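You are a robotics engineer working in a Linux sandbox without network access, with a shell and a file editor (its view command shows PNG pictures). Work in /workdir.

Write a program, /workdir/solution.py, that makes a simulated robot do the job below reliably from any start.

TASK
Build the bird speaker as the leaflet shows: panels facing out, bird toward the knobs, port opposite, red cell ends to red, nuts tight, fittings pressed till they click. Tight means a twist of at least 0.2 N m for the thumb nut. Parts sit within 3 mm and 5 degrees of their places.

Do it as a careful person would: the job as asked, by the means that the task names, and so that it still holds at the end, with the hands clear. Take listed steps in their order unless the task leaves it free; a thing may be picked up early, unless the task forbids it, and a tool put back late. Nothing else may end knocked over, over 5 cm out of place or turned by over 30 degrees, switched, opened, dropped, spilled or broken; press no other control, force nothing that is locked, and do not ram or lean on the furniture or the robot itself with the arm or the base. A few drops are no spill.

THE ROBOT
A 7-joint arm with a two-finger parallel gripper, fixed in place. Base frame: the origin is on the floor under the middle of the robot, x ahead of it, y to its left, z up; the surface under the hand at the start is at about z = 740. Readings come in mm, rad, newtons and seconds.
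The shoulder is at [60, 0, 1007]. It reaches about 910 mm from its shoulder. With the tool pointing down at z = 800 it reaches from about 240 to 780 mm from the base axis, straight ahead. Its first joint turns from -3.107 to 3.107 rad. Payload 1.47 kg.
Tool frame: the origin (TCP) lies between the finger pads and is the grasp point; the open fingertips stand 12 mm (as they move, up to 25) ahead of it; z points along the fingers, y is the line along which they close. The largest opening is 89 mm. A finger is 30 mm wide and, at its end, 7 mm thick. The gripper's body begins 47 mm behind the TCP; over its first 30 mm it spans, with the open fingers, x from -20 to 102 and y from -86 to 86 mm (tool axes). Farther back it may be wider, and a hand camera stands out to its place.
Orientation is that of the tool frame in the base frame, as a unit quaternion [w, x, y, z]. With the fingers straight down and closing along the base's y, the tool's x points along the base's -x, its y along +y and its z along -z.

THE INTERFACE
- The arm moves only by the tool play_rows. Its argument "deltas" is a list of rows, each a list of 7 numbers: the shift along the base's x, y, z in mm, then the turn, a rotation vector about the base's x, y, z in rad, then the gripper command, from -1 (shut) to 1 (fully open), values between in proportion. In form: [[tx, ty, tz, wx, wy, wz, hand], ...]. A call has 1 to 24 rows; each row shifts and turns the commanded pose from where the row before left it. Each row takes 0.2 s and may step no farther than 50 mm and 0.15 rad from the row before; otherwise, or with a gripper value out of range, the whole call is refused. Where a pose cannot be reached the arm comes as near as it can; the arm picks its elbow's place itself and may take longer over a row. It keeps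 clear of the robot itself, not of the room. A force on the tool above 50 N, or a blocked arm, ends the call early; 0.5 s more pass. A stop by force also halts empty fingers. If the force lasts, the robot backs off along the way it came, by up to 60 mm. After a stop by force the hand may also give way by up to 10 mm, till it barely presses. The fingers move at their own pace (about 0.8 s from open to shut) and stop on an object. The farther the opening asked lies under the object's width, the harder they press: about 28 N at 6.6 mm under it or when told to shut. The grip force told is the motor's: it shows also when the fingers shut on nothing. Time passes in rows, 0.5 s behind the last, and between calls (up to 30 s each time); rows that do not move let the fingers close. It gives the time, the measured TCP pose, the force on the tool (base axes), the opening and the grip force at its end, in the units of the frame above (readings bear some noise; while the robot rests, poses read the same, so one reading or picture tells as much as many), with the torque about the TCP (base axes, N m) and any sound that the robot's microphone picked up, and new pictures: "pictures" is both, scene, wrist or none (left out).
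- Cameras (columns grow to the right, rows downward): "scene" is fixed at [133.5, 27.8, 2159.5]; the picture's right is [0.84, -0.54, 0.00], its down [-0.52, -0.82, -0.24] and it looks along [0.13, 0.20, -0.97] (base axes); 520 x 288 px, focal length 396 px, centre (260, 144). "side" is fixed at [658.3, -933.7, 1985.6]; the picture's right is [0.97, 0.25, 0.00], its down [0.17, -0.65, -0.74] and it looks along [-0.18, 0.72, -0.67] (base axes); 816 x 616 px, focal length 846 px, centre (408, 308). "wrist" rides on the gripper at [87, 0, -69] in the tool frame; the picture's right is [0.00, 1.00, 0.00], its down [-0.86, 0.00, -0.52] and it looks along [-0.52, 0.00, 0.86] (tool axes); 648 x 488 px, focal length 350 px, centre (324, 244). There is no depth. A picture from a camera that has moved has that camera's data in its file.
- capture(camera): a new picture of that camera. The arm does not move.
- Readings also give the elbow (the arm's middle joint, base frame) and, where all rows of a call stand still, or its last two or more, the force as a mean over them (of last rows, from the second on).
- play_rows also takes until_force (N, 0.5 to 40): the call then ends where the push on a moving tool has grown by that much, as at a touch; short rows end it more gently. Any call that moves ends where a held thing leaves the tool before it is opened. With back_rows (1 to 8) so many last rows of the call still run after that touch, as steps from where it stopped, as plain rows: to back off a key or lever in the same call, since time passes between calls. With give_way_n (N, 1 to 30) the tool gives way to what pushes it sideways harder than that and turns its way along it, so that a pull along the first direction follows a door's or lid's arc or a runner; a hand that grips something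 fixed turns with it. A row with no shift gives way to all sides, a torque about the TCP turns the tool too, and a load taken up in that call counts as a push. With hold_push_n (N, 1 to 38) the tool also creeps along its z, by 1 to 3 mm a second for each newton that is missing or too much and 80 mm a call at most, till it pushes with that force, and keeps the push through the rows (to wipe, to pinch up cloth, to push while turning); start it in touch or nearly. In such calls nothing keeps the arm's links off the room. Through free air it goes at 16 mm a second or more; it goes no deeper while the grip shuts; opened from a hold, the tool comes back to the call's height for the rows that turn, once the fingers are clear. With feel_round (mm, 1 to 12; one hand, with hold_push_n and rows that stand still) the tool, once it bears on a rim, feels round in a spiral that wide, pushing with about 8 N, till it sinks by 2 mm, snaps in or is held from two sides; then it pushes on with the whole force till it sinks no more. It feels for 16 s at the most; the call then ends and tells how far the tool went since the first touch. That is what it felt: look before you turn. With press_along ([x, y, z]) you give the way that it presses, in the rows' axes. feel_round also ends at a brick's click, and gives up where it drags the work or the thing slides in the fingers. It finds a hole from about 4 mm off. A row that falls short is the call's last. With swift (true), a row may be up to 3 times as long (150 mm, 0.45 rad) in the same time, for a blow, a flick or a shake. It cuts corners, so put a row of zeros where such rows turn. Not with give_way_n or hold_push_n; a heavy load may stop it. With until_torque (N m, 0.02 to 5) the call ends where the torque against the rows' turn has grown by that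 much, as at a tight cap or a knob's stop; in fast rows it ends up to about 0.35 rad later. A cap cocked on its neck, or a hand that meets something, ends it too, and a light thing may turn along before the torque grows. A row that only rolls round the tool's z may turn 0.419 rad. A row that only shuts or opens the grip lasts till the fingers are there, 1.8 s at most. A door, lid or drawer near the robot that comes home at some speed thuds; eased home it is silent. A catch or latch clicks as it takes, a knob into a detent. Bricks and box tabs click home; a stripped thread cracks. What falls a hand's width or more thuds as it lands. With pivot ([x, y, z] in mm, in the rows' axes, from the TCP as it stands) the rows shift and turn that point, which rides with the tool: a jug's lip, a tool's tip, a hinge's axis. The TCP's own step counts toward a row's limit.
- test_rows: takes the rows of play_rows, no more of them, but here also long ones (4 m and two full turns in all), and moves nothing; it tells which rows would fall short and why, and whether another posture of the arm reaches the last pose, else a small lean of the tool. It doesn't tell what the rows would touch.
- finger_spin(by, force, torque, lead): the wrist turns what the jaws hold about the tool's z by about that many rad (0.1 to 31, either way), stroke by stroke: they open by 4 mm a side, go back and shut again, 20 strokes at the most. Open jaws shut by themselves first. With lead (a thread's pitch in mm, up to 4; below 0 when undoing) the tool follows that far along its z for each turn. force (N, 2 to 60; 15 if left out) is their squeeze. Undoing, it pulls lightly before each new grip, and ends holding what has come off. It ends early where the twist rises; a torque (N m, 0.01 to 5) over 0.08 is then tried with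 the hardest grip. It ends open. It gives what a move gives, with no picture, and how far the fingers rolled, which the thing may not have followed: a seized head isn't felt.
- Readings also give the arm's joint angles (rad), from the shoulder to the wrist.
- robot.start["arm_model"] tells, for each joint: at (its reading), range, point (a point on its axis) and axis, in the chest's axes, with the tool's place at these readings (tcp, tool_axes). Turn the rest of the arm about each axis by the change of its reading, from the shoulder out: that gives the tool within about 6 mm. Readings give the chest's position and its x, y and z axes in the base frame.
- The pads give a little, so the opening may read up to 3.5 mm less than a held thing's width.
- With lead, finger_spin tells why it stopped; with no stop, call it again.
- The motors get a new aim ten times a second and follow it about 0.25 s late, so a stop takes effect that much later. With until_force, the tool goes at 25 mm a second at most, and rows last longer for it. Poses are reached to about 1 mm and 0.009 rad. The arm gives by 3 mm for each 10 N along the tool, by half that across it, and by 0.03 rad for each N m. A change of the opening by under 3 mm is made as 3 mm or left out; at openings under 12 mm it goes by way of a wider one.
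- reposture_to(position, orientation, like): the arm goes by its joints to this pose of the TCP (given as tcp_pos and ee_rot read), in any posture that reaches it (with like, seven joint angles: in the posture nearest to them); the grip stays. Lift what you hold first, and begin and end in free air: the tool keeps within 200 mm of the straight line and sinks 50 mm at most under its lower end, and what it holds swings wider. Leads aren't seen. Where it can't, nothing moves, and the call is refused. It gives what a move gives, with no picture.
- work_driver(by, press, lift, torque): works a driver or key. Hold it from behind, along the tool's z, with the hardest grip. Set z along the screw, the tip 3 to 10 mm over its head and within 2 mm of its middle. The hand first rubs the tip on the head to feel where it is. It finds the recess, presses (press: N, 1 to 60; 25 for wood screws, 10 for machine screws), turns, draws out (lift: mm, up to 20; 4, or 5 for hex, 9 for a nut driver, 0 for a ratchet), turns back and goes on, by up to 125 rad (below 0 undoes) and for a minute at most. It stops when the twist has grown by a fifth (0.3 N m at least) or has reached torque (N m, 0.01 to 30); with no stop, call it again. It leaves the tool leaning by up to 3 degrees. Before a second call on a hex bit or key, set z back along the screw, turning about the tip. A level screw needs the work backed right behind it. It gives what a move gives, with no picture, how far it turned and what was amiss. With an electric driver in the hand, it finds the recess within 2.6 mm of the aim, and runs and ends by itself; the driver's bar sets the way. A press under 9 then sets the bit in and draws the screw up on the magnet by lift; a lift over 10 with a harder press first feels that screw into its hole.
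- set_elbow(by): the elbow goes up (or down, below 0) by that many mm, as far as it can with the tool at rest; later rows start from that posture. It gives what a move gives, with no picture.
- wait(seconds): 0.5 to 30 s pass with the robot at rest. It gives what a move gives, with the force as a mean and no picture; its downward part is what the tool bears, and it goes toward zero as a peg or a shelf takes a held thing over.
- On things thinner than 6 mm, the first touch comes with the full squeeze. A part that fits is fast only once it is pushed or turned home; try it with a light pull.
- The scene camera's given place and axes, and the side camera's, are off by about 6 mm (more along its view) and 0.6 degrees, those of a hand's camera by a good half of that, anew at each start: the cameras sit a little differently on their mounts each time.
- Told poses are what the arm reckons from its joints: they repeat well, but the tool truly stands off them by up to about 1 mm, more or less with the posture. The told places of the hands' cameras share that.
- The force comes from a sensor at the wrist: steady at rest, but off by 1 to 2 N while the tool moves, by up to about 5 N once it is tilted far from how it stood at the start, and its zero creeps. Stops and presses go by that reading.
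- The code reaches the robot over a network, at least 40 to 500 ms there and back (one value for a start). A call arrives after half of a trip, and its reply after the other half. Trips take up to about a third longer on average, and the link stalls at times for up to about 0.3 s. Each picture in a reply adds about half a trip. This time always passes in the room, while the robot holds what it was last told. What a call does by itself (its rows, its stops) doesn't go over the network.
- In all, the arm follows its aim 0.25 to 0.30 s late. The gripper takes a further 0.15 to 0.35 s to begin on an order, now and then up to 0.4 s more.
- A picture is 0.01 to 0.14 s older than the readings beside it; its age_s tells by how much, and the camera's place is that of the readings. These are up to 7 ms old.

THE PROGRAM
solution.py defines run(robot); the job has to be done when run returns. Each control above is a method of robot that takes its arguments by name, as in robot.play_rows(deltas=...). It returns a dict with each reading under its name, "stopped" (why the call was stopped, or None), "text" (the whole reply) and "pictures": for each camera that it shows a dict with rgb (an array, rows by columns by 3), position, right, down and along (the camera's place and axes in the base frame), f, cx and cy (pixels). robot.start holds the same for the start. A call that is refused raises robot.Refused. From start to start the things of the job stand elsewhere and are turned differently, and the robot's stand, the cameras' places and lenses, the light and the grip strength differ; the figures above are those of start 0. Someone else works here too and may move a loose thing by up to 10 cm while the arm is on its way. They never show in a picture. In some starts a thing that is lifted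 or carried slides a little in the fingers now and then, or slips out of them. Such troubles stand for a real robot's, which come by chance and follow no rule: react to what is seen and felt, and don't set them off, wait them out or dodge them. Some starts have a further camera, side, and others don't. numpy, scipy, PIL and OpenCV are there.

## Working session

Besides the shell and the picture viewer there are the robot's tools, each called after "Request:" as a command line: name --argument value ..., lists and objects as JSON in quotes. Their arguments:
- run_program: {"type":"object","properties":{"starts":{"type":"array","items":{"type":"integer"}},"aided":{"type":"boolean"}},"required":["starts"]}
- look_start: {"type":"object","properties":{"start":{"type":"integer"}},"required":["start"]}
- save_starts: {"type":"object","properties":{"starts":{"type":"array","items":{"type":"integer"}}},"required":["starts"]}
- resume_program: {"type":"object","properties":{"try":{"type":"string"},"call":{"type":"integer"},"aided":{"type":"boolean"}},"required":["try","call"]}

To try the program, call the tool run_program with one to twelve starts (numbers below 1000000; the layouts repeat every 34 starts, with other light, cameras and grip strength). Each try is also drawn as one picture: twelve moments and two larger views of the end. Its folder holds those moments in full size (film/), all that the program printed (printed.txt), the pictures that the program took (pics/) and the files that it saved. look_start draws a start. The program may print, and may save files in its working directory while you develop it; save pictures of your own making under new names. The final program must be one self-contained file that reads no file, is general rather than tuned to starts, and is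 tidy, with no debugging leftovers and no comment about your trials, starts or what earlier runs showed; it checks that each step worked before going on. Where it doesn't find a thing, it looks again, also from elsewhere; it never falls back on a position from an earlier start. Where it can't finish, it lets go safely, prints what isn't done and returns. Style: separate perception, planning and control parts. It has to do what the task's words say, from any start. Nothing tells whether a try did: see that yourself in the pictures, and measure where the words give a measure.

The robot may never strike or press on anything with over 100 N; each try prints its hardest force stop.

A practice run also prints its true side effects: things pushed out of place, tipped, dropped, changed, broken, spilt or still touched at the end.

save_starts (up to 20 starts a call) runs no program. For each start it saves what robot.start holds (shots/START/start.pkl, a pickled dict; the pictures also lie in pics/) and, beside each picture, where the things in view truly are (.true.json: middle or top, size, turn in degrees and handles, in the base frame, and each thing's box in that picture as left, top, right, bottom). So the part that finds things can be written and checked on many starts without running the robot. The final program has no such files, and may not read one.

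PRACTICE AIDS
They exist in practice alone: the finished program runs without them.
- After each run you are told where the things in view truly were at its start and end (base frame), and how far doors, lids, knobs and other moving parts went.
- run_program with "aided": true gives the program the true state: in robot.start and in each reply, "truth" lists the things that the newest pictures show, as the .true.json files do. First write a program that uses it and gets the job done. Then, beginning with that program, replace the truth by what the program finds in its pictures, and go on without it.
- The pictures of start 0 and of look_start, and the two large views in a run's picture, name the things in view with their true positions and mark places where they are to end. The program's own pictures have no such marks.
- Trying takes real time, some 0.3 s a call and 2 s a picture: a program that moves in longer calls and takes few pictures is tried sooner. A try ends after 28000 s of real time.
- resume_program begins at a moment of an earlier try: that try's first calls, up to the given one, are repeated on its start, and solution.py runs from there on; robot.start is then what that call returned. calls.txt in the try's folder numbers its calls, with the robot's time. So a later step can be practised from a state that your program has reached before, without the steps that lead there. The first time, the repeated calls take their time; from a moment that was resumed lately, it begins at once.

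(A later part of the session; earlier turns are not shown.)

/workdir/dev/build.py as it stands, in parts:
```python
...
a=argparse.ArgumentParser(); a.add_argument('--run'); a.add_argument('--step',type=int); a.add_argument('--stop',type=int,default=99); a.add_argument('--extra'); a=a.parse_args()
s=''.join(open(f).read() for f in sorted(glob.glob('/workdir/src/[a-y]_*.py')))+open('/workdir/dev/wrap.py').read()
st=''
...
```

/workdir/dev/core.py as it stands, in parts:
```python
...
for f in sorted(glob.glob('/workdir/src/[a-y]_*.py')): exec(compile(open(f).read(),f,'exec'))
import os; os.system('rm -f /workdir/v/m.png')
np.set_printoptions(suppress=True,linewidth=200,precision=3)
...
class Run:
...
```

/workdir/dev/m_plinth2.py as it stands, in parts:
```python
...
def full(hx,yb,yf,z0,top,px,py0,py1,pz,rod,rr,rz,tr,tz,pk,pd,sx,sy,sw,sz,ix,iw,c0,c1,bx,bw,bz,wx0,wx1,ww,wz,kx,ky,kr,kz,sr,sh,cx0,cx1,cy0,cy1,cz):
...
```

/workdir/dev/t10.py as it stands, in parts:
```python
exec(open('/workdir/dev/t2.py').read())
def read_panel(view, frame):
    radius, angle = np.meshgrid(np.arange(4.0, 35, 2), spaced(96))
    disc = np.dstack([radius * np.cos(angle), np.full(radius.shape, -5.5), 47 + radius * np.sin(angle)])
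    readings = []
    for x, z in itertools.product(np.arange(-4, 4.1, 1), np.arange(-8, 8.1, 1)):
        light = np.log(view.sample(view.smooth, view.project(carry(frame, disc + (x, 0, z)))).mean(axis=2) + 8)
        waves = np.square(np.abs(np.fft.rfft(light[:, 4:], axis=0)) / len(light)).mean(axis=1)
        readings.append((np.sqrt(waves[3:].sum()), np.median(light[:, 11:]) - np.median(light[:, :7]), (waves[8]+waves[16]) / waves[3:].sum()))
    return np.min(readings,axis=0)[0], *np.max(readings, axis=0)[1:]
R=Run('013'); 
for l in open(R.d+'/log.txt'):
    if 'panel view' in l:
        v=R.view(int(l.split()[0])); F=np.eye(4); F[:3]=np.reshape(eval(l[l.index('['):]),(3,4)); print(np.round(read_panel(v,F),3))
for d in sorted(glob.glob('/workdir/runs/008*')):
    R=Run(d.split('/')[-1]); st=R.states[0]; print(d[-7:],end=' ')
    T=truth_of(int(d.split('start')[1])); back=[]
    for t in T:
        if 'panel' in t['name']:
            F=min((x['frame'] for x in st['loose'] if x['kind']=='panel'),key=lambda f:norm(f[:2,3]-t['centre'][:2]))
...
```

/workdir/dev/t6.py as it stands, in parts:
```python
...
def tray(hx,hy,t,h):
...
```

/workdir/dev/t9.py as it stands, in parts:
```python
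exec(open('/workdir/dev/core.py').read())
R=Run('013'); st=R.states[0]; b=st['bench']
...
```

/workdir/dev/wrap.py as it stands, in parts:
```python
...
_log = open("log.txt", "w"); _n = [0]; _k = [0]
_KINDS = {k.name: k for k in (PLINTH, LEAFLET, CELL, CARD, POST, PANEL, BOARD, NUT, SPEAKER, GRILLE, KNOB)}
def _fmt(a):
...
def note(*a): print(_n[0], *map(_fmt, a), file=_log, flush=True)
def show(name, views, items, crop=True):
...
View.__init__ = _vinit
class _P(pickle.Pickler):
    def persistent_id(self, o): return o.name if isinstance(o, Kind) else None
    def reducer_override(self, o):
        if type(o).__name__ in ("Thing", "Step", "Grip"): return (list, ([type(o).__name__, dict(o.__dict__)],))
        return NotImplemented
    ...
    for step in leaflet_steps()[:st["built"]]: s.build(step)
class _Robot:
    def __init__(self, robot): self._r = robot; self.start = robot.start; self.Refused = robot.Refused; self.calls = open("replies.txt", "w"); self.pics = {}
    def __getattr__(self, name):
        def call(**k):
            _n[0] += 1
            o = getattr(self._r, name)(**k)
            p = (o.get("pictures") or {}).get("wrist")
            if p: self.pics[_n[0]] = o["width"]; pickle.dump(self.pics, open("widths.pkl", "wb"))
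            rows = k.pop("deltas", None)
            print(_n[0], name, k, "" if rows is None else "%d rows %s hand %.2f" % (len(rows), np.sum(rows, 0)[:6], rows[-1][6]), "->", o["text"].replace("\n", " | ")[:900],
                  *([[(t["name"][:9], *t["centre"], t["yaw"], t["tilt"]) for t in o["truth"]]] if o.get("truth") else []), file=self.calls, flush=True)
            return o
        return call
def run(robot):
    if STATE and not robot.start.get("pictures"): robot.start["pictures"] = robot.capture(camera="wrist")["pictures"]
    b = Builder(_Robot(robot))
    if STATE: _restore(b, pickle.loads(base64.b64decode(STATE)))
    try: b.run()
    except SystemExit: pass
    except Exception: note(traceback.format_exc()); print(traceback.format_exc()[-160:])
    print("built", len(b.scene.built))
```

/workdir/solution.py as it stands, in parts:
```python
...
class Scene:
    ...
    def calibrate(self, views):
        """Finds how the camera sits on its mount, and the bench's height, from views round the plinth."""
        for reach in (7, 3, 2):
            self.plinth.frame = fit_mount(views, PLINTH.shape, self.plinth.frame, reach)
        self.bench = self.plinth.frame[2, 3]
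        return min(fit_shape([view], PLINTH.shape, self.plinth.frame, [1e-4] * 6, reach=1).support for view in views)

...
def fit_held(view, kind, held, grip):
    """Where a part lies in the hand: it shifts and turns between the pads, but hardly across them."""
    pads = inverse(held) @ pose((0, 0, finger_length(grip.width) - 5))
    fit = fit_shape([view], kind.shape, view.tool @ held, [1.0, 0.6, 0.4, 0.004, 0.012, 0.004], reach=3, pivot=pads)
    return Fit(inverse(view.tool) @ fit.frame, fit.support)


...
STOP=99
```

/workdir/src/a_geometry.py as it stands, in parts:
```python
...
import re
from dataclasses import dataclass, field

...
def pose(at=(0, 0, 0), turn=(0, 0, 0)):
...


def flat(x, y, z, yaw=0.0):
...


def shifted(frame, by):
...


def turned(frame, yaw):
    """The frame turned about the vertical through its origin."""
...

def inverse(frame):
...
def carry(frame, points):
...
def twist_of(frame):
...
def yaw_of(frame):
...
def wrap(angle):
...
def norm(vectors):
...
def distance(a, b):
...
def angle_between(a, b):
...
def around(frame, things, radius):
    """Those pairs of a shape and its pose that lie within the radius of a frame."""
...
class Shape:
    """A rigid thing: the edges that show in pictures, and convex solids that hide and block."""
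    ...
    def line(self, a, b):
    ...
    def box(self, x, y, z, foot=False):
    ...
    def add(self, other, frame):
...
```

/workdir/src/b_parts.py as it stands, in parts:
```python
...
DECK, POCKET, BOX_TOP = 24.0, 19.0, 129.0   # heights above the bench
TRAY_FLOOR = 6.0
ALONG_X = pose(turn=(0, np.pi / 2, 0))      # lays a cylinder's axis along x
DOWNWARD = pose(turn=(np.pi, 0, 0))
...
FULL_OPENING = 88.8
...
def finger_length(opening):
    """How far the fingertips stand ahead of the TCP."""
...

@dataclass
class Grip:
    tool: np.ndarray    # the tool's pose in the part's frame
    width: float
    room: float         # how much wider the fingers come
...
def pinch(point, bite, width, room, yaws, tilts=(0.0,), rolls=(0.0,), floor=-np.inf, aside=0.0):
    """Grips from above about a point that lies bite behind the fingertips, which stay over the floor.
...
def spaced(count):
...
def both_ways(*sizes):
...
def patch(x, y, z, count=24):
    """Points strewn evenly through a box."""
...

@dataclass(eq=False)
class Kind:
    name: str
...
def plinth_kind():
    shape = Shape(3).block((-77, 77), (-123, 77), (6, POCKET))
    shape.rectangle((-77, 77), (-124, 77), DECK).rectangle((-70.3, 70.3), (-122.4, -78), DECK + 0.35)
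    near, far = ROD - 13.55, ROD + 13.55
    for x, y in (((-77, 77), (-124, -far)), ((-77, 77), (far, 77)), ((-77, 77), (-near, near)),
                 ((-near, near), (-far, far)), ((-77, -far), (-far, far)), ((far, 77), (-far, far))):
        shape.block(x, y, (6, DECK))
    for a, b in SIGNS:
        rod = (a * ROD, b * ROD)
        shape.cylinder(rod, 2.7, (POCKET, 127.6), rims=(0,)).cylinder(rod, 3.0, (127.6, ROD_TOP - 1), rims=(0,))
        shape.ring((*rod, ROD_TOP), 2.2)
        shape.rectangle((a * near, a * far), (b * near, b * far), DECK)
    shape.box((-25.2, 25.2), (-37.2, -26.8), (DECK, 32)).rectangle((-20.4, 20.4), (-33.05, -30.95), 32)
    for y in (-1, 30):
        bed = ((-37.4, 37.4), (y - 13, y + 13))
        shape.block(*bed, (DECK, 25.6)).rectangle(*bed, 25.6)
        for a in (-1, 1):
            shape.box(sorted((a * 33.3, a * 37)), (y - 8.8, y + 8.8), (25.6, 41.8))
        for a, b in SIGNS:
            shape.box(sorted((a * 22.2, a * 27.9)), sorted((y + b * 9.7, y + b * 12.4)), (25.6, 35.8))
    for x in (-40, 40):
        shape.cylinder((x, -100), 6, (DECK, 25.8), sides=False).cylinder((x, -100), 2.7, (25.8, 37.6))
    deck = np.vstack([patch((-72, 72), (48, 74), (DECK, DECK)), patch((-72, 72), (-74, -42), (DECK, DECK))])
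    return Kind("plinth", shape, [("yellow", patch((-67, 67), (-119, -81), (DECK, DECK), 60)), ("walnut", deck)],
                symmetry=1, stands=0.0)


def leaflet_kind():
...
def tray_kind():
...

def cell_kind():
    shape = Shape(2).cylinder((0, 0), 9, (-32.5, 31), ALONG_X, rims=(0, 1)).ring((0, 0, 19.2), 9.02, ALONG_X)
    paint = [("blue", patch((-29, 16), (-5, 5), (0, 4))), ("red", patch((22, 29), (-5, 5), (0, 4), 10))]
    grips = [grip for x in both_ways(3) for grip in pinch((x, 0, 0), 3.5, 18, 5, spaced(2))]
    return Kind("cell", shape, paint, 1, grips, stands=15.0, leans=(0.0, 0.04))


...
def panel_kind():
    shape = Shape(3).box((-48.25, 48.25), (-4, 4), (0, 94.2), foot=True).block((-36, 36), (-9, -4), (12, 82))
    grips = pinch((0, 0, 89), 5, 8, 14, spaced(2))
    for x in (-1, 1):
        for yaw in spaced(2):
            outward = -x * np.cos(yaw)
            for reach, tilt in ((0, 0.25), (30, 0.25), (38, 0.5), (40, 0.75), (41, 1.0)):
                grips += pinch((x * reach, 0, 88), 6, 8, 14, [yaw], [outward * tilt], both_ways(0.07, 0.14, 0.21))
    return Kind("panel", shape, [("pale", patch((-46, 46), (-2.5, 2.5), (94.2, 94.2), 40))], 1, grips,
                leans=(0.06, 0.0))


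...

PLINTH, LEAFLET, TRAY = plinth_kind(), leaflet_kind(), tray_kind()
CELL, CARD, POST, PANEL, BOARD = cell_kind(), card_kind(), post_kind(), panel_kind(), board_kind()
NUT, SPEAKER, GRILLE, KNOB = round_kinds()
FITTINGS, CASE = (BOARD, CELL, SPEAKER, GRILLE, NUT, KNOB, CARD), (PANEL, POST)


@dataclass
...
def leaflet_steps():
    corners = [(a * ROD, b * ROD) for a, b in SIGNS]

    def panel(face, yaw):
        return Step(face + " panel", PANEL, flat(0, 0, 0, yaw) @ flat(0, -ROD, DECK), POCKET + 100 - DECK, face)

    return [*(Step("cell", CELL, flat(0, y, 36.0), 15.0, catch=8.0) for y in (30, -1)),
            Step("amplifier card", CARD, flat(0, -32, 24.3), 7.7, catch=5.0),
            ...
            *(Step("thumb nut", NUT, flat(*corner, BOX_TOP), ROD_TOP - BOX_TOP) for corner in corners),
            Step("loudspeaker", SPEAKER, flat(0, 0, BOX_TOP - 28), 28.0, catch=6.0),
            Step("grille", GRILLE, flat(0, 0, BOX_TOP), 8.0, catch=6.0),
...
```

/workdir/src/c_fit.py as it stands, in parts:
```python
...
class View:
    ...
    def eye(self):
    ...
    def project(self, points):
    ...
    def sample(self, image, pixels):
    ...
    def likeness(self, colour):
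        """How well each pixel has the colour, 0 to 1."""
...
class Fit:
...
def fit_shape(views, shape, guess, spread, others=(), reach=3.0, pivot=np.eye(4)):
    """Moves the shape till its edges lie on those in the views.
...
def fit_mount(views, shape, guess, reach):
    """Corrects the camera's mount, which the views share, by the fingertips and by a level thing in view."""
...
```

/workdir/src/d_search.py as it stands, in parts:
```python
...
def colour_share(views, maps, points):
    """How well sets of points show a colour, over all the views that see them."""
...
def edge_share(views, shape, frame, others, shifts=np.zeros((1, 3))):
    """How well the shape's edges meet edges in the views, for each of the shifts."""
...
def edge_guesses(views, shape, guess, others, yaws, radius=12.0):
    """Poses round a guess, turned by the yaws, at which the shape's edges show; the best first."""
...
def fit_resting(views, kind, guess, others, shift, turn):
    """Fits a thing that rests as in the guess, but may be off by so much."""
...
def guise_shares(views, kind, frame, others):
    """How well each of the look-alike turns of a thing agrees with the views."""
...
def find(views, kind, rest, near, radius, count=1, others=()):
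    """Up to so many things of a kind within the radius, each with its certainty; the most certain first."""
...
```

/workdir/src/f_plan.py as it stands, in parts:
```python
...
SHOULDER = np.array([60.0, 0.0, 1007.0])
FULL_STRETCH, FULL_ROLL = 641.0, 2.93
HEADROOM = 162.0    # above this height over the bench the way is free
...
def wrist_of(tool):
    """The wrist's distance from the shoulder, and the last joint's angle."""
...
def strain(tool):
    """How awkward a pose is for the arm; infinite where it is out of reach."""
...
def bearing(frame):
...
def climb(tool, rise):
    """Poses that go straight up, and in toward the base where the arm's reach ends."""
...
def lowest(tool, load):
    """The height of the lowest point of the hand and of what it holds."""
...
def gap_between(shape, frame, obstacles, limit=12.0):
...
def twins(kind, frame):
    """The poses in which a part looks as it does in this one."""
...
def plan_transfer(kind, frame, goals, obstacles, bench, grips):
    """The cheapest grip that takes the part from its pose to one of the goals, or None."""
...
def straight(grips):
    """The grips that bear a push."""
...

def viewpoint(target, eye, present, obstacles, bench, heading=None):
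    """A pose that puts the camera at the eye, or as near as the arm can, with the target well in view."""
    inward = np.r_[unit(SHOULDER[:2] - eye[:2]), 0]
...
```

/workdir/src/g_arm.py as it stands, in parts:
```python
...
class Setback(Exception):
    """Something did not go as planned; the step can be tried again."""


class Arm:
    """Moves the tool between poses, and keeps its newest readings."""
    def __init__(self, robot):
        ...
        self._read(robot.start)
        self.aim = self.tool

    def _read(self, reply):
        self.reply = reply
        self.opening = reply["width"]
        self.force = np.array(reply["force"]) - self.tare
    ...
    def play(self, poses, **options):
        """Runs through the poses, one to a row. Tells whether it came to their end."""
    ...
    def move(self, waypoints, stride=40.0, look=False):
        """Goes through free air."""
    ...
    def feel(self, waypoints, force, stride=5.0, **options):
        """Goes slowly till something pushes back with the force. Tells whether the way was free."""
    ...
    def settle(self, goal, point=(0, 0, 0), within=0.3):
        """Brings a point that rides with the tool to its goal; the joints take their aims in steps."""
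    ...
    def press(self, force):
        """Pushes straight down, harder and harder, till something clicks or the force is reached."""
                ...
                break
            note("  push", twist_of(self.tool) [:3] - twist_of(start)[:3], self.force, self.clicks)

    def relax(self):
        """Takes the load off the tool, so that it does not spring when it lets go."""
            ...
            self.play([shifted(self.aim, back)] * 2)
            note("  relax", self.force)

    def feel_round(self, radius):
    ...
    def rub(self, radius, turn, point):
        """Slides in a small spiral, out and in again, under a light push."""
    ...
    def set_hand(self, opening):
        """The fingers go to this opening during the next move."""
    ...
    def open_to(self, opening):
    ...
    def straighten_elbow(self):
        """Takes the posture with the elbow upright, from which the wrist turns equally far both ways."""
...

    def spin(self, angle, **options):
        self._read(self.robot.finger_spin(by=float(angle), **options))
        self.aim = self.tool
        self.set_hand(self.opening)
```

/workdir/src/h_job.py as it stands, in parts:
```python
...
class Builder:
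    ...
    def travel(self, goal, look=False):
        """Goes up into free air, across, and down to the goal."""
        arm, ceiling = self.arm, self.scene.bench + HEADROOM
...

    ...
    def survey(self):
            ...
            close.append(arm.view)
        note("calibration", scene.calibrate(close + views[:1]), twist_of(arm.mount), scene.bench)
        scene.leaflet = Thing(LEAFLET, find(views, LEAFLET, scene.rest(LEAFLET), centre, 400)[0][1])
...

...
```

```bash
cd /workdir; cp -r src /tmp/src_old; python3 - <<'E'
import re
def sub(f,a,b,n=1):
    s=open(f).read(); assert a in s,(f,a); open(f,'w').write(s.replace(a,b,n))
f='src/b_parts.py'
sub(f,'''    return Kind("plinth", shape, [("yellow", patch((-67, 67), (-119, -81), (DECK, DECK), 60)), ("walnut", deck)],
                symmetry=1, stands=0.0)''','''    paint = [("yellow", patch((-67, 67), (-119, -81), (DECK, DECK), 60)), ("walnut", deck)]
    return Kind("plinth", shape, paint, 1, pinch((0, -32, 30), 3.5, 10.4, 8, spaced(2), both_ways(0.2), floor=26), stands=0.0)''')
sub(f,'''def cell_kind():''','''def slot_kind():
    shape = Shape(2)
    for a in (-1, 1):
        shape.box((-40, 40), sorted((a * 4.3, a * 10.3)), (0, SLOT_DEPTH), foot=True)
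    return Kind("slot", shape, [], symmetry=2)


def cell_kind():''')
sub(f,'TRAY_FLOOR = 6.0\n','TRAY_FLOOR, SLOT_DEPTH = 6.0, 8.0\n')
sub(f,'PLINTH, LEAFLET, TRAY = plinth_kind(), leaflet_kind(), tray_kind()','PLINTH, LEAFLET, TRAY, SLOT = plinth_kind(), leaflet_kind(), tray_kind(), slot_kind()')
sub(f,'flat(0, 0, BOX_TOP - 28), 28.0, catch=6.0)','flat(0, 0, BOX_TOP - 29), 29.0)')
sub(f,'FITTINGS, CASE = (BOARD, CELL, SPEAKER, GRILLE, NUT, KNOB, CARD), (PANEL, POST)\n','FITTINGS, CASE = (BOARD, CELL, SPEAKER, GRILLE, NUT, KNOB, CARD), (PANEL, POST)\nPARTS = FITTINGS + CASE\n')
sub(f,'''            for reach, tilt in ((0, 0.25), (30, 0.25)''','''            grips += pinch((0, 0, 92), 3, 8, 14, [yaw], [outward * 0.45], both_ways(0.07))
            for reach, tilt in ((0, 0.25), (30, 0.25)''')
f='src/d_search.py'
open(f,'a').write('''

def read_panel(view, frame):
    """Which relief a panel shows to the view: port, rosette or bird, or none on its back."""
    radius, angle = np.meshgrid(np.arange(4.0, 35, 2), spaced(96))
    disc = np.dstack([radius * np.cos(angle), np.full(radius.shape, -5.5), 47 + radius * np.sin(angle)])
    readings = []
    for x, z in itertools.product(range(-4, 5), range(-8, 9)):
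        light = np.log(view.sample(view.smooth, view.project(carry(frame, disc + (x, 0, z)))).mean(axis=2) + 8)
        waves = np.square(np.abs(np.fft.rfft(light[:, 4:], axis=0)) / len(light)).mean(axis=1)
        readings.append((np.sqrt(waves[3:].sum()), np.median(light[:, 11:]) - np.median(light[:, :7]),
                         (waves[8] + waves[16]) / waves[3:].sum()))
    relief, dark_middle, eightfold = np.transpose(readings)
    note("panel", relief.min(), dark_middle.max(), eightfold.max())
    if relief.min() < 0.022:
        return ""
    return "port" if dark_middle.max() > 0.5 else "rosette" if eightfold.max() > 0.27 else "bird"
''')
E
cat > src/e_scene.py <<'E'


# =============================================================================
# Perception: what is known of the bench
# =============================================================================


@dataclass(eq=False)
class Thing:
    kind: Kind
    frame: np.ndarray
    face: str = ""
    shape: Shape = None     # with all that is built on it

    def __post_init__(self):
        self.shape = self.shape or self.kind.shape

    @property
    def top(self):
        return carry(self.frame, self.shape.skin)[:, 2].max()


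class Scene:
    """The plinth with all that is built on it, the leaflet, the trays and the loose parts."""

    def __init__(self):
        self.bench = 740.0
        self.plinth = None
        self.leaflet = None
        self.trays = []
        self.loose = []
        self.slots = []
        self.to_do = leaflet_steps()

    def build(self, step):
        self.to_do.remove(step)
        self.plinth.shape = Shape().add(self.plinth.shape, np.eye(4)).add(step.kind.shape, step.seat)

    def obstacles(self, without=None):
        things = (self.plinth, self.leaflet, *self.trays, *self.loose)
        return [(thing.shape, thing.frame) for thing in things if thing and thing is not without]

    def rest(self, kind):
        return flat(0, 0, self.bench + kind.stands)

    def all_of(self, *kinds):
        return [thing for thing in self.loose if thing.kind in kinds]

    def missing(self, kind):
        return sum(step.kind is kind for step in self.to_do) - len(self.all_of(kind))

    def calibrate(self, views):
        """Finds how the camera sits on its mount, and the bench's height, from views round the plinth."""
        for reach in (7, 3, 2):
            self.plinth.frame = fit_mount(views, PLINTH.shape, self.plinth.frame, reach)
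        self.bench = self.plinth.frame[2, 3]
        return min(fit_shape([view], PLINTH.shape, self.plinth.frame, [1e-4] * 6, reach=1).support for view in views)

    def locate(self, views, kinds, near, radius):
        """Looks anew for all the parts of these kinds that are not known to be elsewhere."""
        before = [thing for thing in self.all_of(*kinds) if norm(thing.frame[:2, 3] - near[:2]) < radius - 15]
        self.loose = [thing for thing in self.loose if thing not in before]
        for kind in kinds:
            count = self.missing(kind)
            for certainty, frame in find(views, kind, self.rest(kind), near, radius, count, self.obstacles()) if count > 0 else ():
                note("found", kind.name, certainty, frame[:3, 3])
                if certainty > (0.2 if kind.guises > 1 else 0.28):
                    self.loose.append(Thing(kind, frame))

    def locate_tray(self, views, parts):
        """Looks for the rim round some parts. The first of them lies square in the tray."""
        places = np.array([part.frame[:2, 3] for part in parts])
        guess = flat(*(places.min(axis=0) + places.max(axis=0)) / 2, self.bench, yaw_of(parts[0].frame))
        yaws = np.add.outer((0, np.pi / 2), np.linspace(-0.08, 0.08, 9)).ravel()
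        others = [(part.shape, part.frame) for part in parts]
        fit = fit_resting(views, TRAY, edge_guesses(views, TRAY.shape, guess, others, yaws, 36)[0], others, 2, 0.02)
        note("tray", fit.support, twist_of(inverse(parts[0].frame) @ fit.frame))
        if fit.support > 0.35:
            self.trays = [tray for tray in self.trays if distance(tray.frame, fit.frame) > 200] + [Thing(TRAY, fit.frame)]

    def follow(self, host, views, load=(), lost=False):
        """Updates the pose of the plinth or of a slot, which may have slid. Tells whether the views confirm it."""
        guess, spread = host.frame, [3, 3, 0.3, 1e-4, 1e-4, 0.02]
        others = around(guess, [*self.obstacles(without=host), *load], 300)
        fit = fit_shape(views, host.shape, guess, spread, others)
        if lost or fit.support < 0.55:
            guess = edge_guesses(views, host.shape, guess, others, np.linspace(-0.15, 0.15, 15), 16)[0]
            fit = max(fit, fit_shape(views, host.shape, guess, spread, others), key=lambda fit: fit.support)
        note(host.kind.name, fit.support, twist_of(inverse(host.frame) @ fit.frame))
        if fit.support > 0.45:
            host.frame = shifted(fit.frame, (self.bench + host.kind.stands - fit.frame[2, 3]) * Z)
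        return fit.support > 0.45

    def refit(self, thing, views):
        """Updates a loose part's pose from close views. Tells whether they confirm it."""
        kind, others = thing.kind, around(thing.frame, self.obstacles(without=thing), 300)
        fit = fit_resting(views, kind, thing.frame, others, 6, 0.06)
        if kind.guises > 1:
            shares = guise_shares(views, kind, fit.frame, others)
            if shares.max() > shares[0] + 0.05:
                note("guises", shares)
                guess = fit.frame @ flat(0, 0, 0, spaced(len(shares))[np.argmax(shares)])
                fit = fit_resting(views, kind, guess, others, 1.0, 0.03)
        note("spot", fit.support, paint_share(views, kind, fit.frame), twist_of(inverse(thing.frame) @ fit.frame))
        show("spot", views, [(kind.shape, fit.frame)])
        if fit.support < 0.4 or paint_share(views, kind, fit.frame) < 0.3:
            return False
        thing.frame = fit.frame
        return True

    def fit_on_seat(self, views, step, seat):
        """Where a part is that should lie on its seat, or at least over it; None if it isn't there."""
        place, shape, others = self.plinth.frame @ seat, step.kind.shape, self.obstacles()
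        heights = np.arange(0, step.mouth + 6, 2.0)
        best = heights[np.argmax(edge_share(views, shape, place, others, np.outer(heights, Z)))]
        fit = max((fit_shape(views, shape, shifted(place, height * Z), [0.4, 0.4, 2, 0.015, 0.015, 0.02], others)
                   for height in {0.0, best}), key=lambda fit: fit.support)
        note("seated", fit.support, paint_share(views, step.kind, fit.frame), twist_of(inverse(place) @ fit.frame))
        show("seated", views, [(shape, fit.frame), (self.plinth.shape, self.plinth.frame)])
        return fit.frame if fit.support > 0.35 and paint_share(views, step.kind, fit.frame) > 0.25 else None


def paint_share(views, kind, frame):
    colour, points = kind.paint[0]
    return colour_share(views, [view.likeness(colour) for view in views], carry(frame, points))


def fit_held(view, kind, held, grip):
    """Where a part lies in the hand: it shifts and turns between the pads, but hardly across them."""
    pads = pose((0, 0, finger_length(grip.width) - 5))
    slides = np.stack(np.meshgrid(np.arange(-10.0, 11), 0.0, np.arange(-10.0, 11)), -1).reshape(-1, 3) @ view.tool[:3, :3].T
    frames = [view.tool @ pads @ pose(turn=swing * Y) @ inverse(pads) @ held for swing in np.linspace(-0.3, 0.3, 13)]
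    shares = np.array([edge_share([view], kind.shape, frame, (), slides) for frame in frames])
    swing, slide = np.unravel_index(np.argmax(shares), shares.shape)
    stayed, slid = (fit_shape([view], kind.shape, guess, [1.0, 0.6, 0.4, 0.004, 0.012, 0.004], pivot=inverse(held) @ pads)
                    for guess in (view.tool @ held, shifted(frames[swing], slides[slide])))
    note("  stayed/slid", stayed.support, slid.support, twist_of(inverse(pads) @ inverse(view.tool) @ slid.frame @ inverse(held) @ pads))
    fit = slid if slid.support > stayed.support + 0.06 else stayed
    return Fit(inverse(view.tool) @ fit.frame, fit.support)
E
python3 - <<'E'
def sub(f,a,b,n=1):
    s=open(f).read(); assert a in s,(f,a); open(f,'w').write(s.replace(a,b,n))
f='/workdir/src/b_parts.py'
sub(f,'@dataclass\nclass Step:','@dataclass(eq=False)\nclass Step:')
f='/workdir/src/f_plan.py'
sub(f,'''def viewpoint(''','''def plan_pick(scene, parts, goals, grips):
    """Of several like parts, the one that is easiest to take to one of the goals, or None."""
    plans = [(plan_transfer(part.kind, part.frame, goals, scene.obstacles(without=part), scene.bench, grips), part) for part in parts]
    return min(((plan.cost, part) for plan, part in plans if plan), key=lambda entry: entry[0], default=(None, None))[1]


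def plan_parking(scene, panels, goals):
    """A panel, and an emptied slot from which a straight grip can take it on; or None."""
    for slot in sorted(scene.slots, key=lambda slot: norm(slot.frame[:2, 3] - SHOULDER[:2])):
        seats = [seat for seat in twins(SLOT, np.eye(4))
                 if plan_transfer(PANEL, slot.frame @ seat, goals, scene.obstacles(), scene.bench, straight(PANEL.grips))]
        panel = plan_pick(scene, panels, [slot.frame @ seat for seat in seats], PANEL.grips)
        if panel:
            return panel, slot, seats
    return None


def plan_plinth_place(scene):
    """A place close by at which the arm reaches all the nuts with ease; None if the plinth stands so."""
    tools = [step.seat @ flat(0, 0, step.mouth) @ NUT.grips[0].tool for step in scene.to_do if step.kind is NUT]
    start = scene.plinth.frame

    def overreach(frame):
        return max(max(wrist_of(frame @ tool)[0] for tool in tools) - EASY_STRETCH, 0.0)

    if not tools or overreach(start) < 8:
        return None
    options = []
    for way, slant, yaw in itertools.product((20, 30, 40), both_ways(0.4), both_ways(0.12, 0.24, 0.36)):
        toward = bearing(start) + np.pi + slant
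        frame = turned(shifted(start, (way * np.cos(toward), way * np.sin(toward), 0)), yaw)
        options.append((overreach(frame) + 0.1 * way + 15 * abs(yaw) + abs(slant), frame))
    others = scene.obstacles(without=scene.plinth)
    room = min(gap_between(scene.plinth.shape, start, others), 8)
    return next((frame for _, frame in sorted(options, key=lambda option: option[0])
                 if gap_between(scene.plinth.shape, frame, others) >= room), None)


def viewpoint(''')
sub(f,'FULL_STRETCH, FULL_ROLL = 641.0, 2.93','EASY_STRETCH, FULL_STRETCH, FULL_ROLL = 615.0, 641.0, 2.93')
f='/workdir/src/g_arm.py'
sub(f,'''            note("  push", twist_of(self.tool) [:3] - twist_of(start)[:3], self.force, self.clicks)\n''','''            trace("push", twist_of(self.tool)[:3] - twist_of(start)[:3], self.force, self.clicks)\n''')
sub(f,'''            note("  relax", self.force)\n''','')
sub(f,'''        self.aim = self.tool
        self.set_hand(self.opening)
''','''        self.aim = self.tool
        self.set_hand(self.opening)
        rolled = re.search(r"fingers rolled: (-?[\\d.]+)", self.reply["text"])
        return abs(float(rolled[1])) if rolled else 0.0, "twist" in (self.reply["stopped"] or "")
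''')
sub(f,'''    def spin(self, angle, **options):
''','''    def spin(self, angle, **options):
        """Turns what is between the fingers. Tells how far they rolled, and whether the twist stopped them."""
''')
E
cat > src/h_look.py <<'E'


# =============================================================================
# Control: looking about
# =============================================================================


@dataclass
class Hold:
    part: Thing
    grip: Grip
    held: np.ndarray    # the part's pose in the tool's frame


class Lookout:
    """Carries the hand over the bench, and takes the pictures from which the scene is known."""

    def __init__(self, robot):
        self.arm = Arm(robot)
        self.scene = Scene()
        self.hold = None

    @property
    def load(self):
        return [(self.hold.part.shape, self.hold.held)] if self.hold else []

    def way_up(self, tool):
        return climb(tool, self.scene.bench + HEADROOM - lowest(tool, self.load))

    def travel(self, goal, look=False):
        """Goes up into free air, across, and down to the goal."""
        arm = self.arm
        if norm((goal - arm.aim)[:2, 3]) < 10 and angle_between(goal, arm.aim) < 0.1:
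            arm.move([goal], look=look)
        else:
            arm.move([*self.way_up(arm.aim), *self.way_up(goal)[::-1], goal], look=look)

    def look_at(self, target, eye, heading=None):
        tool = viewpoint(target, eye, self.arm.tool, self.scene.obstacles(), self.scene.bench, heading)
        if tool is None:
            raise Setback("no view of the place can be had")
        self.travel(tool, look=True)
        return self.arm.view

    def overlook(self, direction, radius, height):
        spoke = np.array([np.cos(direction), np.sin(direction), 0])
        foot = SHOULDER * (1, 1, 0) + self.scene.bench * Z
        return self.look_at(foot + radius * spoke, foot + (radius - 70) * spoke + height * Z, heading=direction)

    def look_round(self, target, twist=0.0):
        toward = np.arctan2(*(SHOULDER - target)[1::-1]) + twist
        eyes = [target + (130 * np.cos(toward + turn), 130 * np.sin(toward + turn), 300) for turn in (-1.9, 0, 1.9)]
        return [self.look_at(target, eye) for eye in eyes]

    def sweep(self):
        """Views of the bench to both sides of the plinth."""
        frame = self.scene.plinth.frame
        radius = norm(frame[:2, 3] - SHOULDER[:2]) + 70
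        return [self.overlook(bearing(frame) + side, radius, 400) for side in (-0.4, 0.4)]

    def find_plinth(self):
        """Looks from high up, in one direction after the other. Gives the view that shows the plinth."""
        scene = self.scene
        first = bearing(scene.plinth.frame if scene.plinth else self.arm.tool)
        for turn in (0, 0.4, -0.4, 0.9, -0.9, 1.5, -1.5):
            view = self.overlook(first + turn, 570, 520)
            middle = SHOULDER + 570 * np.array([np.cos(first + turn), np.sin(first + turn), 0])
            shape = scene.plinth.shape if scene.plinth else PLINTH.shape
            for certainty, frame in find([view], replace(PLINTH, shape=shape), scene.rest(PLINTH), middle, 400):
                note("plinth found", certainty, frame[:3, 3])
                if certainty > 0.15:
                    scene.plinth = scene.plinth or Thing(PLINTH, frame)
                    scene.plinth.frame = frame
                    return view
        raise Setback("the plinth is not to be seen")

    def calibrate(self, wide):
        scene, views = self.scene, [wide]
        centre, middle = scene.plinth.frame[:3, 3], bearing(scene.plinth.frame)
        for turn, height, pitch in ((2.2, 200, 0), (0.8, 270, 0.35), (-0.8, 210, -0.2), (-2.2, 270, 0.2)):
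            tool = flat(*centre[:2], scene.bench + height, middle + turn) @ DOWNWARD
            self.travel(tool @ pose((0, 0, height - 40), pitch * Y) @ pose((0, 0, 40 - height)), look=True)
            views.append(self.arm.view)
        support = scene.calibrate(views)
        note("calibration", support, twist_of(self.arm.mount), scene.bench)
        if support < 0.4:
            self.arm.mount[:] = np.eye(4)
            raise Setback("the views of the plinth disagree")

    def survey(self):
        arm, scene = self.arm, self.scene
        arm.move(climb(arm.aim, scene.bench + 350 - arm.aim[2, 3]))
        arm.move([flat(340, 290, scene.bench + 360, 0.8) @ DOWNWARD])
        arm.straighten_elbow()
        views = [self.find_plinth()]
        self.calibrate(views[0])
        views += self.sweep()
        centre = scene.plinth.frame[:3, 3]
        for _, frame in find(views, LEAFLET, scene.rest(LEAFLET), centre, 400):
            scene.leaflet = Thing(LEAFLET, frame)
        for kinds, height in ((FITTINGS, 20), (CASE, 60)):
            scene.locate(views, [kind for kind in kinds if kind is not CARD], centre, 520)
            if not scene.all_of(*kinds):
                raise Setback("a tray is not to be seen")
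            places = np.array([thing.frame[:2, 3] for thing in scene.all_of(*kinds)])
            target = np.r_[np.mean(np.percentile(places, (15, 85), axis=0), axis=0), scene.bench + height]
            scene.loose = [thing for thing in scene.loose if thing.kind not in kinds]
            close = self.look_round(target)
            scene.locate(close, kinds, target, 280)
            if scene.all_of(kinds[0]):
                scene.locate_tray(close, scene.all_of(*kinds))
        self.take_stock()
        show("survey", views, scene.obstacles(), False)

    def inspect(self, place, twist=0.0):
        target = np.r_[place[:2], self.scene.bench + 35]
        self.scene.locate(self.look_round(target, twist), PARTS, target, 160)

    def take_stock(self):
        """Looks for the parts that are not accounted for: over the whole bench, then closely where they may be."""
        scene = self.scene
        for twist in (0.5, -0.5):
            lacking = [kind for kind in PARTS if scene.missing(kind) > 0]
            note("lacking", [kind.name for kind in lacking])
            if not lacking:
                return
            frame = scene.plinth.frame
            views = [self.overlook(bearing(frame) + side + 0.2 * twist, radius, 380)
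                     for side, radius in ((-0.7, 560), (-0.3, 720), (0, 450), (0.3, 720), (0.7, 560))]
            for kind in lacking:
                hints = find(views, kind, scene.rest(kind), frame[:3, 3], 600, scene.missing(kind) + 1, scene.obstacles())
                for certainty, hint in hints:
                    note("hint", kind.name, certainty, hint[:3, 3])
                    if scene.missing(kind) > 0:
                        self.inspect(hint[:3, 3], twist)

    def name_panels(self):
        """Reads each panel's relief, from the side that faces the robot first."""
        for panel in self.scene.all_of(PANEL):
            if panel.face:
                continue
            away = panel.frame[:2, 1] @ (panel.frame[:2, 3] - SHOULDER[:2]) < 0
            for frame in twins(SLOT, panel.frame)[::-1 if away else 1]:
                view = self.look_at(carry(frame, (0, 0, 55)), carry(frame, (0, -170, 260)))
                panel.frame = frame
                if not self.scene.refit(panel, [view]):
                    raise Setback("a panel is not where it was seen", frame[:3, 3])
                panel.face = read_panel(view, panel.frame)
                if panel.face:
                    break
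E
cat > src/i_job.py <<'E'


# =============================================================================
# Control: the job
# =============================================================================


@dataclass
class Target:
    host: Thing         # what takes the part; None for a place in the base frame
    seat: np.ndarray
    mouth: float
    catch: float = 0.0

    @property
    def frame(self):
        return self.host.frame @ self.seat if self.host else self.seat


class Builder(Lookout):
    """Takes the parts one by one and puts them in their places."""

    def spot(self, part, grip):
        """Looks at a part from just above it. Tells whether it lies as was thought."""
        arm, before = self.arm, part.frame
        tool = part.frame @ grip.tool
        arm.set_hand(grip.coming)
        self.travel(climb(tool, part.top + 25 - lowest(tool, []))[-1], look=True)
        if not self.scene.refit(part, [arm.view]):
            raise Setback(f"the {part.kind.name} is not where it was seen", before[:3, 3])
        return distance(part.frame, before) < 6 and angle_between(part.frame, before) < 0.15

    def grasp(self, part, grip):
        arm = self.arm
        tool = part.frame @ grip.tool
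        arm.settle(shifted(tool, (part.top + 3 - lowest(tool, [])) * Z), within=0.8)
        if arm.feel([tool], 6, stride=3):
            arm.settle(tool, within=0.7)
        elif arm.tool[2, 3] > tool[2, 3] + 2.5:
            self.spoilt.append(grip)
            raise Setback(f"something is in the way of the {part.kind.name}", part.frame[:3, 3])
        arm.open_to(0)
        error = twist_of(inverse(tool) @ arm.tool)
        note("grip", arm.opening, arm.reply["grip_force"], arm.force, error)
        if abs(arm.opening - grip.width) > 1.3:
            arm.open_to(grip.coming)
            raise Setback(f"the fingers missed the {part.kind.name}", part.frame[:3, 3])
        return pose((-error[0], 0, -error[2]), (0, -error[4], 0)) @ inverse(grip.tool)

    def fetch(self, part, goals, grips):
        """Takes a part so that it can be brought to one of the goals; gives that goal."""
        arm, scene = self.arm, self.scene
        for _ in range(3):
            plan = plan_transfer(part.kind, part.frame, goals, scene.obstacles(without=part), scene.bench, grips)
            if plan is None:
                raise Setback(f"no grip takes the {part.kind.name} to its place", part.frame[:3, 3])
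            note("plan", plan.cost, plan.grip.cost)
            if self.spot(part, plan.grip):
                break
        self.hold = Hold(part, plan.grip, self.grasp(part, plan.grip))
        scene.loose.remove(part)
        if part.kind is PANEL:
            scene.slots.append(Thing(SLOT, flat(*part.frame[:3, 3], yaw_of(part.frame))))
        arm.feel([shifted(arm.aim, 15 * Z)], 25)
        self.check_hold()
        return plan.goal

    def holds(self):
        return self.arm.opening > self.hold.grip.width - 1.2

    def check_hold(self):
        if not self.holds():
            raise Setback(f"the {self.hold.part.kind.name} has left the fingers")

    def sight(self, target):
        """Measures in the newest picture where the part lies in the hand, and where its host is."""
        arm, hold = self.arm, self.hold
        self.check_hold()
        fit = fit_held(arm.view, hold.part.kind, hold.held, hold.grip)
        note("held", fit.support, twist_of(fit.frame @ hold.grip.tool))
        load = [(hold.part.shape, arm.tool @ fit.frame)]
        found = not target.host or self.scene.follow(target.host, [arm.view], load)
        show("sight", [arm.view], [*load, *([(target.host.shape, target.host.frame)] if target.host else [])], False)
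        if fit.support < 0.35:
            raise Setback(f"the {hold.part.kind.name} lies oddly in the hand")
        hold.held = fit.frame
        if not found:
            raise Setback(f"the {target.host.kind.name} is not where it was seen")

    def over(self, target, height):
        """The tool's pose with the part at that height above its seat."""
        return shifted(target.frame, height * Z) @ inverse(self.hold.held)

    def height_over(self, target):
        return (self.arm.tool @ self.hold.held)[2, 3] - target.frame[2, 3]

    def aim_at(self, target):
        tool = self.over(target, target.mouth + 4)
        self.travel([tool, *self.way_up(tool)][-1], look=True)
        self.sight(target)
        self.travel(self.over(target, target.mouth + 4), look=True)
        self.sight(target)
        self.arm.settle(self.over(target, target.mouth + 1.5), self.hold.held[:3, 3])
        state(self, "aimed", target)

    def sink(self, target):
        """Goes down till the part bears on something; slowly at first and at last."""
        arm, height = self.arm, self.height_over(target)
        levels = [level for count, level in enumerate(np.arange(height - 1.5, -3.1, -1.5)) if count < 4 or level < 12 or count % 3 == 0]
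        arm.play([shifted(arm.aim, (level - height) * Z) for level in levels], until_force=5.0)
        state(self, "down", target)
        self.check_hold()
        return self.height_over(target)

    def insert(self, target):
        """Lowers the part into what guides it, and feels about where it catches on an edge."""
        arm, kind = self.arm, self.hold.part.kind
        for attempt in range(6):
            height = self.sink(target)
            if height < max(target.catch, 1.5):
                return
            if kind is NUT:
                arm.press(5)
                state(self, "press", target)
                if self.height_over(target) < THREAD + 1.5:
                    return
            if height > target.mouth - 3 and attempt == 1:
                arm.feel_round(2.5)
            else:
                arm.rub(1.0 + 0.3 * attempt, 0.015 + 0.005 * attempt, self.hold.held[:3, 3])
            state(self, "round", target)
            arm.relax()
        raise Setback(f"the {kind.name} does not go in")

    def press_home(self, target):
        """Presses the part onto its seat. Tells whether it clicked, if it is one that clicks."""
        arm, clicks = self.arm, self.arm.clicks
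        arm.press(38 if target.catch else 8)
        state(self, "press", target)
        arm.relax()
        return arm.clicks > clicks or not target.catch

    def screw_on(self, target):
        """Spins the nut down its thread till it does not yield to the full twist."""
        arm, total = self.arm, 0.0
        arm.relax()
        height = self.over(target, 0)[2, 3]
        for _ in range(8):
            rolled, stopped = arm.spin(31, force=15, torque=NUT_TWIST, lead=THREAD_PITCH)
            state(self, "spin", target)
            total += rolled
            if stopped and rolled < 0.3:
                return True
            left = max(THREAD - total * THREAD_PITCH / (2 * np.pi), 0)
            arm.settle(flat(*target.frame[:2, 3], height + left, yaw_of(arm.tool)) @ DOWNWARD, within=0.5)
        return False

    def let_go(self):
        arm, hold = self.arm, self.hold
        arm.relax()
        arm.open_to(max(hold.grip.going, arm.opening))
        self.hold = None
        arm.move(climb(arm.aim, 45), stride=15, look=True)
        return hold.part

    def set_down(self, target):
        """Puts the part down as a loose one."""
        self.aim_at(target)
        self.insert(target)
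        self.press_home(target)
        part = self.let_go()
        part.frame = target.frame
        self.scene.loose.append(part)
        self.scene.slots = [slot for slot in self.scene.slots if distance(slot.frame, part.frame) > 30]

    def draw_plinth_closer(self):
        """Slides the plinth toward the robot, by the card's socket, where a nut would be out of reach."""
        arm, scene, plinth = self.arm, self.scene, self.scene.plinth
        goal = plan_plinth_place(scene)
        if goal is None:
            return
        grip = min(PLINTH.grips, key=lambda grip: grip.cost + strain(plinth.frame @ grip.tool) + strain(goal @ grip.tool))
        arm.set_hand(grip.coming)
        self.travel(self.way_up(plinth.frame @ grip.tool)[-1], look=True)
        if not scene.follow(plinth, [arm.view]):
            raise Setback("the plinth is not where it was seen")
        self.grasp(plinth, grip)
        arm.feel([goal @ grip.tool], 20, stride=4)
        plinth.frame = flat(*(arm.tool @ inverse(grip.tool))[:2, 3], scene.bench, yaw_of(arm.tool @ inverse(grip.tool)))
        arm.open_to(grip.coming)
        arm.move(self.way_up(arm.aim), stride=15, look=True)
        if not scene.follow(plinth, [arm.view]):
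            raise Setback("the plinth is not where it was put")

    def choose(self, step, goals):
        """The part for a step and the grips to take it by. A far panel is first parked in an emptied slot."""
        scene, kind = self.scene, step.kind
        if scene.missing(kind) > 0:
            self.take_stock()
        if kind is PANEL:
            self.name_panels()
        parts = [part for part in scene.all_of(kind) if part.face == step.face]
        if not parts:
            raise Setback(f"the {step.name} is not to be seen")
        grips = [grip for grip in kind.grips if not any(grip is spoilt for spoilt in self.spoilt)] or kind.grips
        if kind is PANEL:
            part = plan_pick(scene, parts, goals, straight(grips))
            if part:
                return part, straight(grips)
            parking = plan_parking(scene, parts, goals)
            if parking:
                self.park(*parking)
                return parking[0], straight(grips)
        return plan_pick(scene, parts, goals, grips) or parts[0], grips

    def park(self, panel, slot, seats):
        view = self.look_at(slot.frame[:3, 3], carry(slot.frame, (0, -40, 260)))
        if not self.scene.follow(slot, [view], lost=True):
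            self.scene.slots.remove(slot)
            raise Setback("the emptied slot is not to be seen")
        goal = self.fetch(panel, [slot.frame @ seat for seat in seats], PANEL.grips)
        self.set_down(Target(slot, inverse(slot.frame) @ goal, SLOT_DEPTH))

    def fit(self, step):
        """One try at a step."""
        arm, scene = self.arm, self.scene
        goals = twins(step.kind, scene.plinth.frame @ step.seat)
        if self.hold:
            goal = min(goals, key=lambda goal: strain(goal @ inverse(self.hold.held)) + angle_between(goal, arm.tool @ self.hold.held))
        else:
            part, grips = self.choose(step, goals)
            goal = self.fetch(part, goals, grips)
        target = Target(scene.plinth, inverse(scene.plinth.frame) @ goal, step.mouth, step.catch)
        self.aim_at(target)
        clicks = arm.clicks
        self.insert(target)
        fast = self.screw_on(target) if step.kind is NUT else arm.clicks > clicks or self.press_home(target)
        self.let_go()
        scene.follow(scene.plinth, [arm.view], [(step.kind.shape, target.frame)])
        frame = scene.fit_on_seat([arm.view], step, target.seat)
        note("fast", fast, frame is not None)

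    def recover(self, setback):
        """Gets the hand into free air, and brings what is known of the bench up to date."""
        arm, scene, place = self.arm, self.scene, setback.place
        arm.relax()
        if self.hold and not self.holds():
            place, self.hold = arm.tool[:3, 3], None
        arm.move(self.way_up(arm.aim), stride=10)
        if not scene.plinth or not scene.loose:
            return
        if not self.hold:
            arm.set_hand(FULL_OPENING)
        if place is None:
            views = self.look_round(carry(scene.plinth.frame, (0, -20, 60)))
            if not scene.follow(scene.plinth, views):
                self.find_plinth()
        elif not self.hold:
            self.inspect(place)
            self.take_stock()

    def persist(self, action, *details):
        """Tries an action till it works. Tells whether it did."""
        self.spoilt, setback = [], None
        for _ in range(TRIES):
            try:
                if setback:
                    self.recover(setback)
                action(*details)
                return True
            except Setback as error:
                setback = error
                note("SETBACK", error, error.place)
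                print(f"Setback: {error}.")
        return False

    def run(self):
        scene = self.scene
        if scene.plinth or (self.persist(self.survey) and self.persist(self.draw_plinth_closer)):
            while scene.to_do:
                step = scene.to_do[0]
                checkpoint(self, step)
                if not self.persist(self.fit, step):
                    break
                scene.build(step)
        self.arm.move(self.way_up(self.arm.aim))


def run(robot):
    Builder(robot).run()
E
git mv 2>/dev/null; rm src/h_job.py
python3 - <<'E'
def sub(f,a,b,n=1):
    s=open(f).read(); assert a in s,(f,a); open(f,'w').write(s.replace(a,b,n))
sub('/workdir/src/a_geometry.py','import dataclass, field','import dataclass, field, replace')
sub('/workdir/src/g_arm.py','''    """Something did not go as planned; the step can be tried again."""
''','''    """Something did not go as planned; the step can be tried again, after a new look at the place."""

    def __init__(self, reason, place=None):
        super().__init__(reason)
        self.place = place
''')
sub('/workdir/src/b_parts.py','TRAY_FLOOR, SLOT_DEPTH = 6.0, 8.0\n','TRAY_FLOOR, SLOT_DEPTH = 6.0, 8.0\nTHREAD, THREAD_PITCH = 5.5, 1.0             # a nut takes hold so far above its seat\n')
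sub('/workdir/src/i_job.py','''

@dataclass
class Target:''','''
NUT_TWIST = 0.3     # N m; tight is 0.2
TRIES = 4


@dataclass
class Target:''')
f='/workdir/dev/wrap.py'
sub(f,'(PLINTH, LEAFLET, CELL,','(PLINTH, LEAFLET, TRAY, SLOT, CELL,')
s=open(f).read()
a=s.index('class _P(pickle'); b=s.index('class _Robot:')
s=s[:a]+'''_tr = open("trace.txt", "w")
def trace(*a): print(_n[0], *map(_fmt, a), file=_tr, flush=True)
def state(b, name, target):
    arm = b.arm
    note(name, twist_of(inverse(target.frame) @ arm.tool @ b.hold.held), np.round(arm.force, 1), "c%d" % arm.clicks, "w%.1f" % arm.opening,
         *[line[:60].replace("stopped in row", "row") for line in arm.reply["text"].split("\\n") if not re.match(r"(t:|tcp_pos|ee_rot|force|mean force|moment|width|grip_force|joint|elbow|chest|strokes)", line)])
def _state(b):
    th = lambda t: t and dict(kind=t.kind.name, frame=t.frame, face=t.face)
    s = b.scene
    return dict(call=_n[0], mount=b.arm.mount, offsets=b.arm.offsets, hand=b.arm.hand, aim=b.arm.aim, tare=b.arm.tare, bench=s.bench, plinth=th(s.plinth), leaflet=th(s.leaflet),
                loose=[th(t) for t in s.loose], trays=[th(t) for t in s.trays], slots=[th(t) for t in s.slots], built=20 - len(s.to_do))
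_states = []
def checkpoint(b, step):
    _states.append(pickle.loads(pickle.dumps(_state(b)))); pickle.dump(_states, open("states.pkl", "wb"))
    note("=====", 20 - len(b.scene.to_do), step.name, "t", b.arm.reply["t"])
    if 20 - len(b.scene.to_do) >= STOP: raise SystemExit
def _restore(b, st):
    th = lambda d: d and Thing(**dict(d, kind=_KINDS[d["kind"]]))
    s = b.scene; _n[0] = st["call"]
    b.arm.mount[:] = st["mount"]; b.arm.offsets = list(st["offsets"]); b.arm.hand = st["hand"]; b.arm.aim = st["aim"]; b.arm.tare = st.get("tare", np.zeros(3))
    s.bench = st["bench"]; s.plinth = th(st["plinth"]); s.leaflet = th(st["leaflet"])
    for k in ("loose", "trays", "slots"): setattr(s, k, [th(d) for d in st.get(k, [])])
    for step in s.to_do[:st["built"]]: s.build(step)
'''+s[b:]
s=s.replace('print("built", len(b.scene.built))','print("built", 20 - len(b.scene.to_do))')
open(f,'w').write(s)
sub('/workdir/dev/core.py','import os;','def note(*a): print(*a) if VERBOSE else None\ndef show(*a): pass\ntrace=show; VERBOSE=False\nimport os;')
E
cat > /tmp/extra.py <<'E'
_r0 = _restore
def _restore(b, st):
    _r0(b, st); b.scene.trays = [Thing(TRAY, flat(599, 236, b.scene.bench, np.radians(-52)) @ flat(35, -55, 0))]
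E
python3 - <<'E'
exec(open('/workdir/dev/core.py').read())
R=Run('008_start34'); st=R.states[0]; S=Scene(); S.bench=st['bench']; K={k.name:k for k in PARTS}
V=[R.view(n) for n in list(R.w)[-6:-3]]; P=[Thing(K[t['kind']],t['frame']) for t in st['loose'] if K[t['kind']] in FITTINGS]
S.locate_tray(V,P); print(S.trays[0].frame[:3,3],np.degrees(yaw_of(S.trays[0].frame)), (flat(599, 236, 740, np.radians(-52)) @ flat(35, -55, 0))[:3,3])
E
python3 dev/build.py --run 013 --step 17 --extra /tmp/extra.py
```

```text
[577.427 173.346 740.26 ] 128.54248611248175 [577.208 174.558 740.   ]
resume at call 422
```

Request:
resume_program --try "013_start0" --call 422 --aided true

```text
start 0: the program ran to its end; ended at 1625 s after 95 calls; force stops 0; side effects: none; picture: runs/014_start0/film.png
truly, at the start (base frame, mm): speaker plinth middle [351.0, 387.0, 809.0], turned 163.0 degrees; corner post middle [12.0, 581.0, 796.0], turned -45.0 degrees; corner post middle [91.0, 584.0, 796.0], turned -154.0 degrees; corner post middle [152.0, 522.0, 796.0], turned 104.0 degrees; corner post middle [140.0, 454.0, 796.0], turned -45.0 degrees; bird panel middle [104.0, 631.0, 793.0], turned -45.0 degrees; port panel middle [193.0, 550.0, 793.0], turned -45.0 degrees; rosette panel middle [167.0, 695.0, 793.0], turned -45.0 degrees; rosette panel middle [252.0, 610.0, 793.0], turned -45.0 degrees; top board middle [599.0, 236.0, 761.0], turned -52.0 degrees; small loudspeaker middle [700.0, 169.0, 764.0], turned -52.0 degrees; brass grille middle [643.0, 122.0, 752.0], turned -52.0 degrees; amplifier card middle [484.0, 200.0, 771.0], turned -52.0 degrees; battery cell middle [548.0, 144.0, 755.0], turned -52.0 degrees; wooden knob middle [594.0, 75.0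, 754.0], turned -52.0 degrees; battery cell middle [521.0, 123.0, 755.0], turned -52.0 degrees
truly, at the end (base frame, mm): speaker plinth middle [352.0, 383.0, 809.0], turned 161.0 degrees; corner post middle [274.0, 326.0, 809.0], turned -19.0 degrees; corner post middle [379.0, 290.0, 809.0], turned 71.0 degrees; corner post middle [310.0, 432.0, 809.0], turned -109.0 degrees; corner post middle [416.0, 396.0, 809.0], turned 161.0 degrees; bird panel middle [364.0, 417.0, 811.0], turned 161.0 degrees; port panel middle [326.0, 307.0, 811.0], turned -19.0 degrees; rosette panel middle [400.0, 342.0, 811.0], turned 71.0 degrees; top board middle [345.0, 361.0, 864.0], turned -19.0 degrees; small loudspeaker middle [345.0, 361.0, 859.0], turned -11.0 degrees; brass grille middle [344.0, 361.0, 877.0], turned 50.0 degrees; amplifier card middle [357.0, 396.0, 790.0], turned 161.0 degrees; battery cell middle [345.0, 362.0, 776.0], turned 161.0 degrees; wooden knob middle [415.0, 442.0, 775.0], turned 62.0 degrees; battery cell middle [335.0, 332.0, 776.0], turned 161.0 degrees; wooden knob middle [339.0, 468.0, 775.0], turned 57.0 degrees
built 20
```

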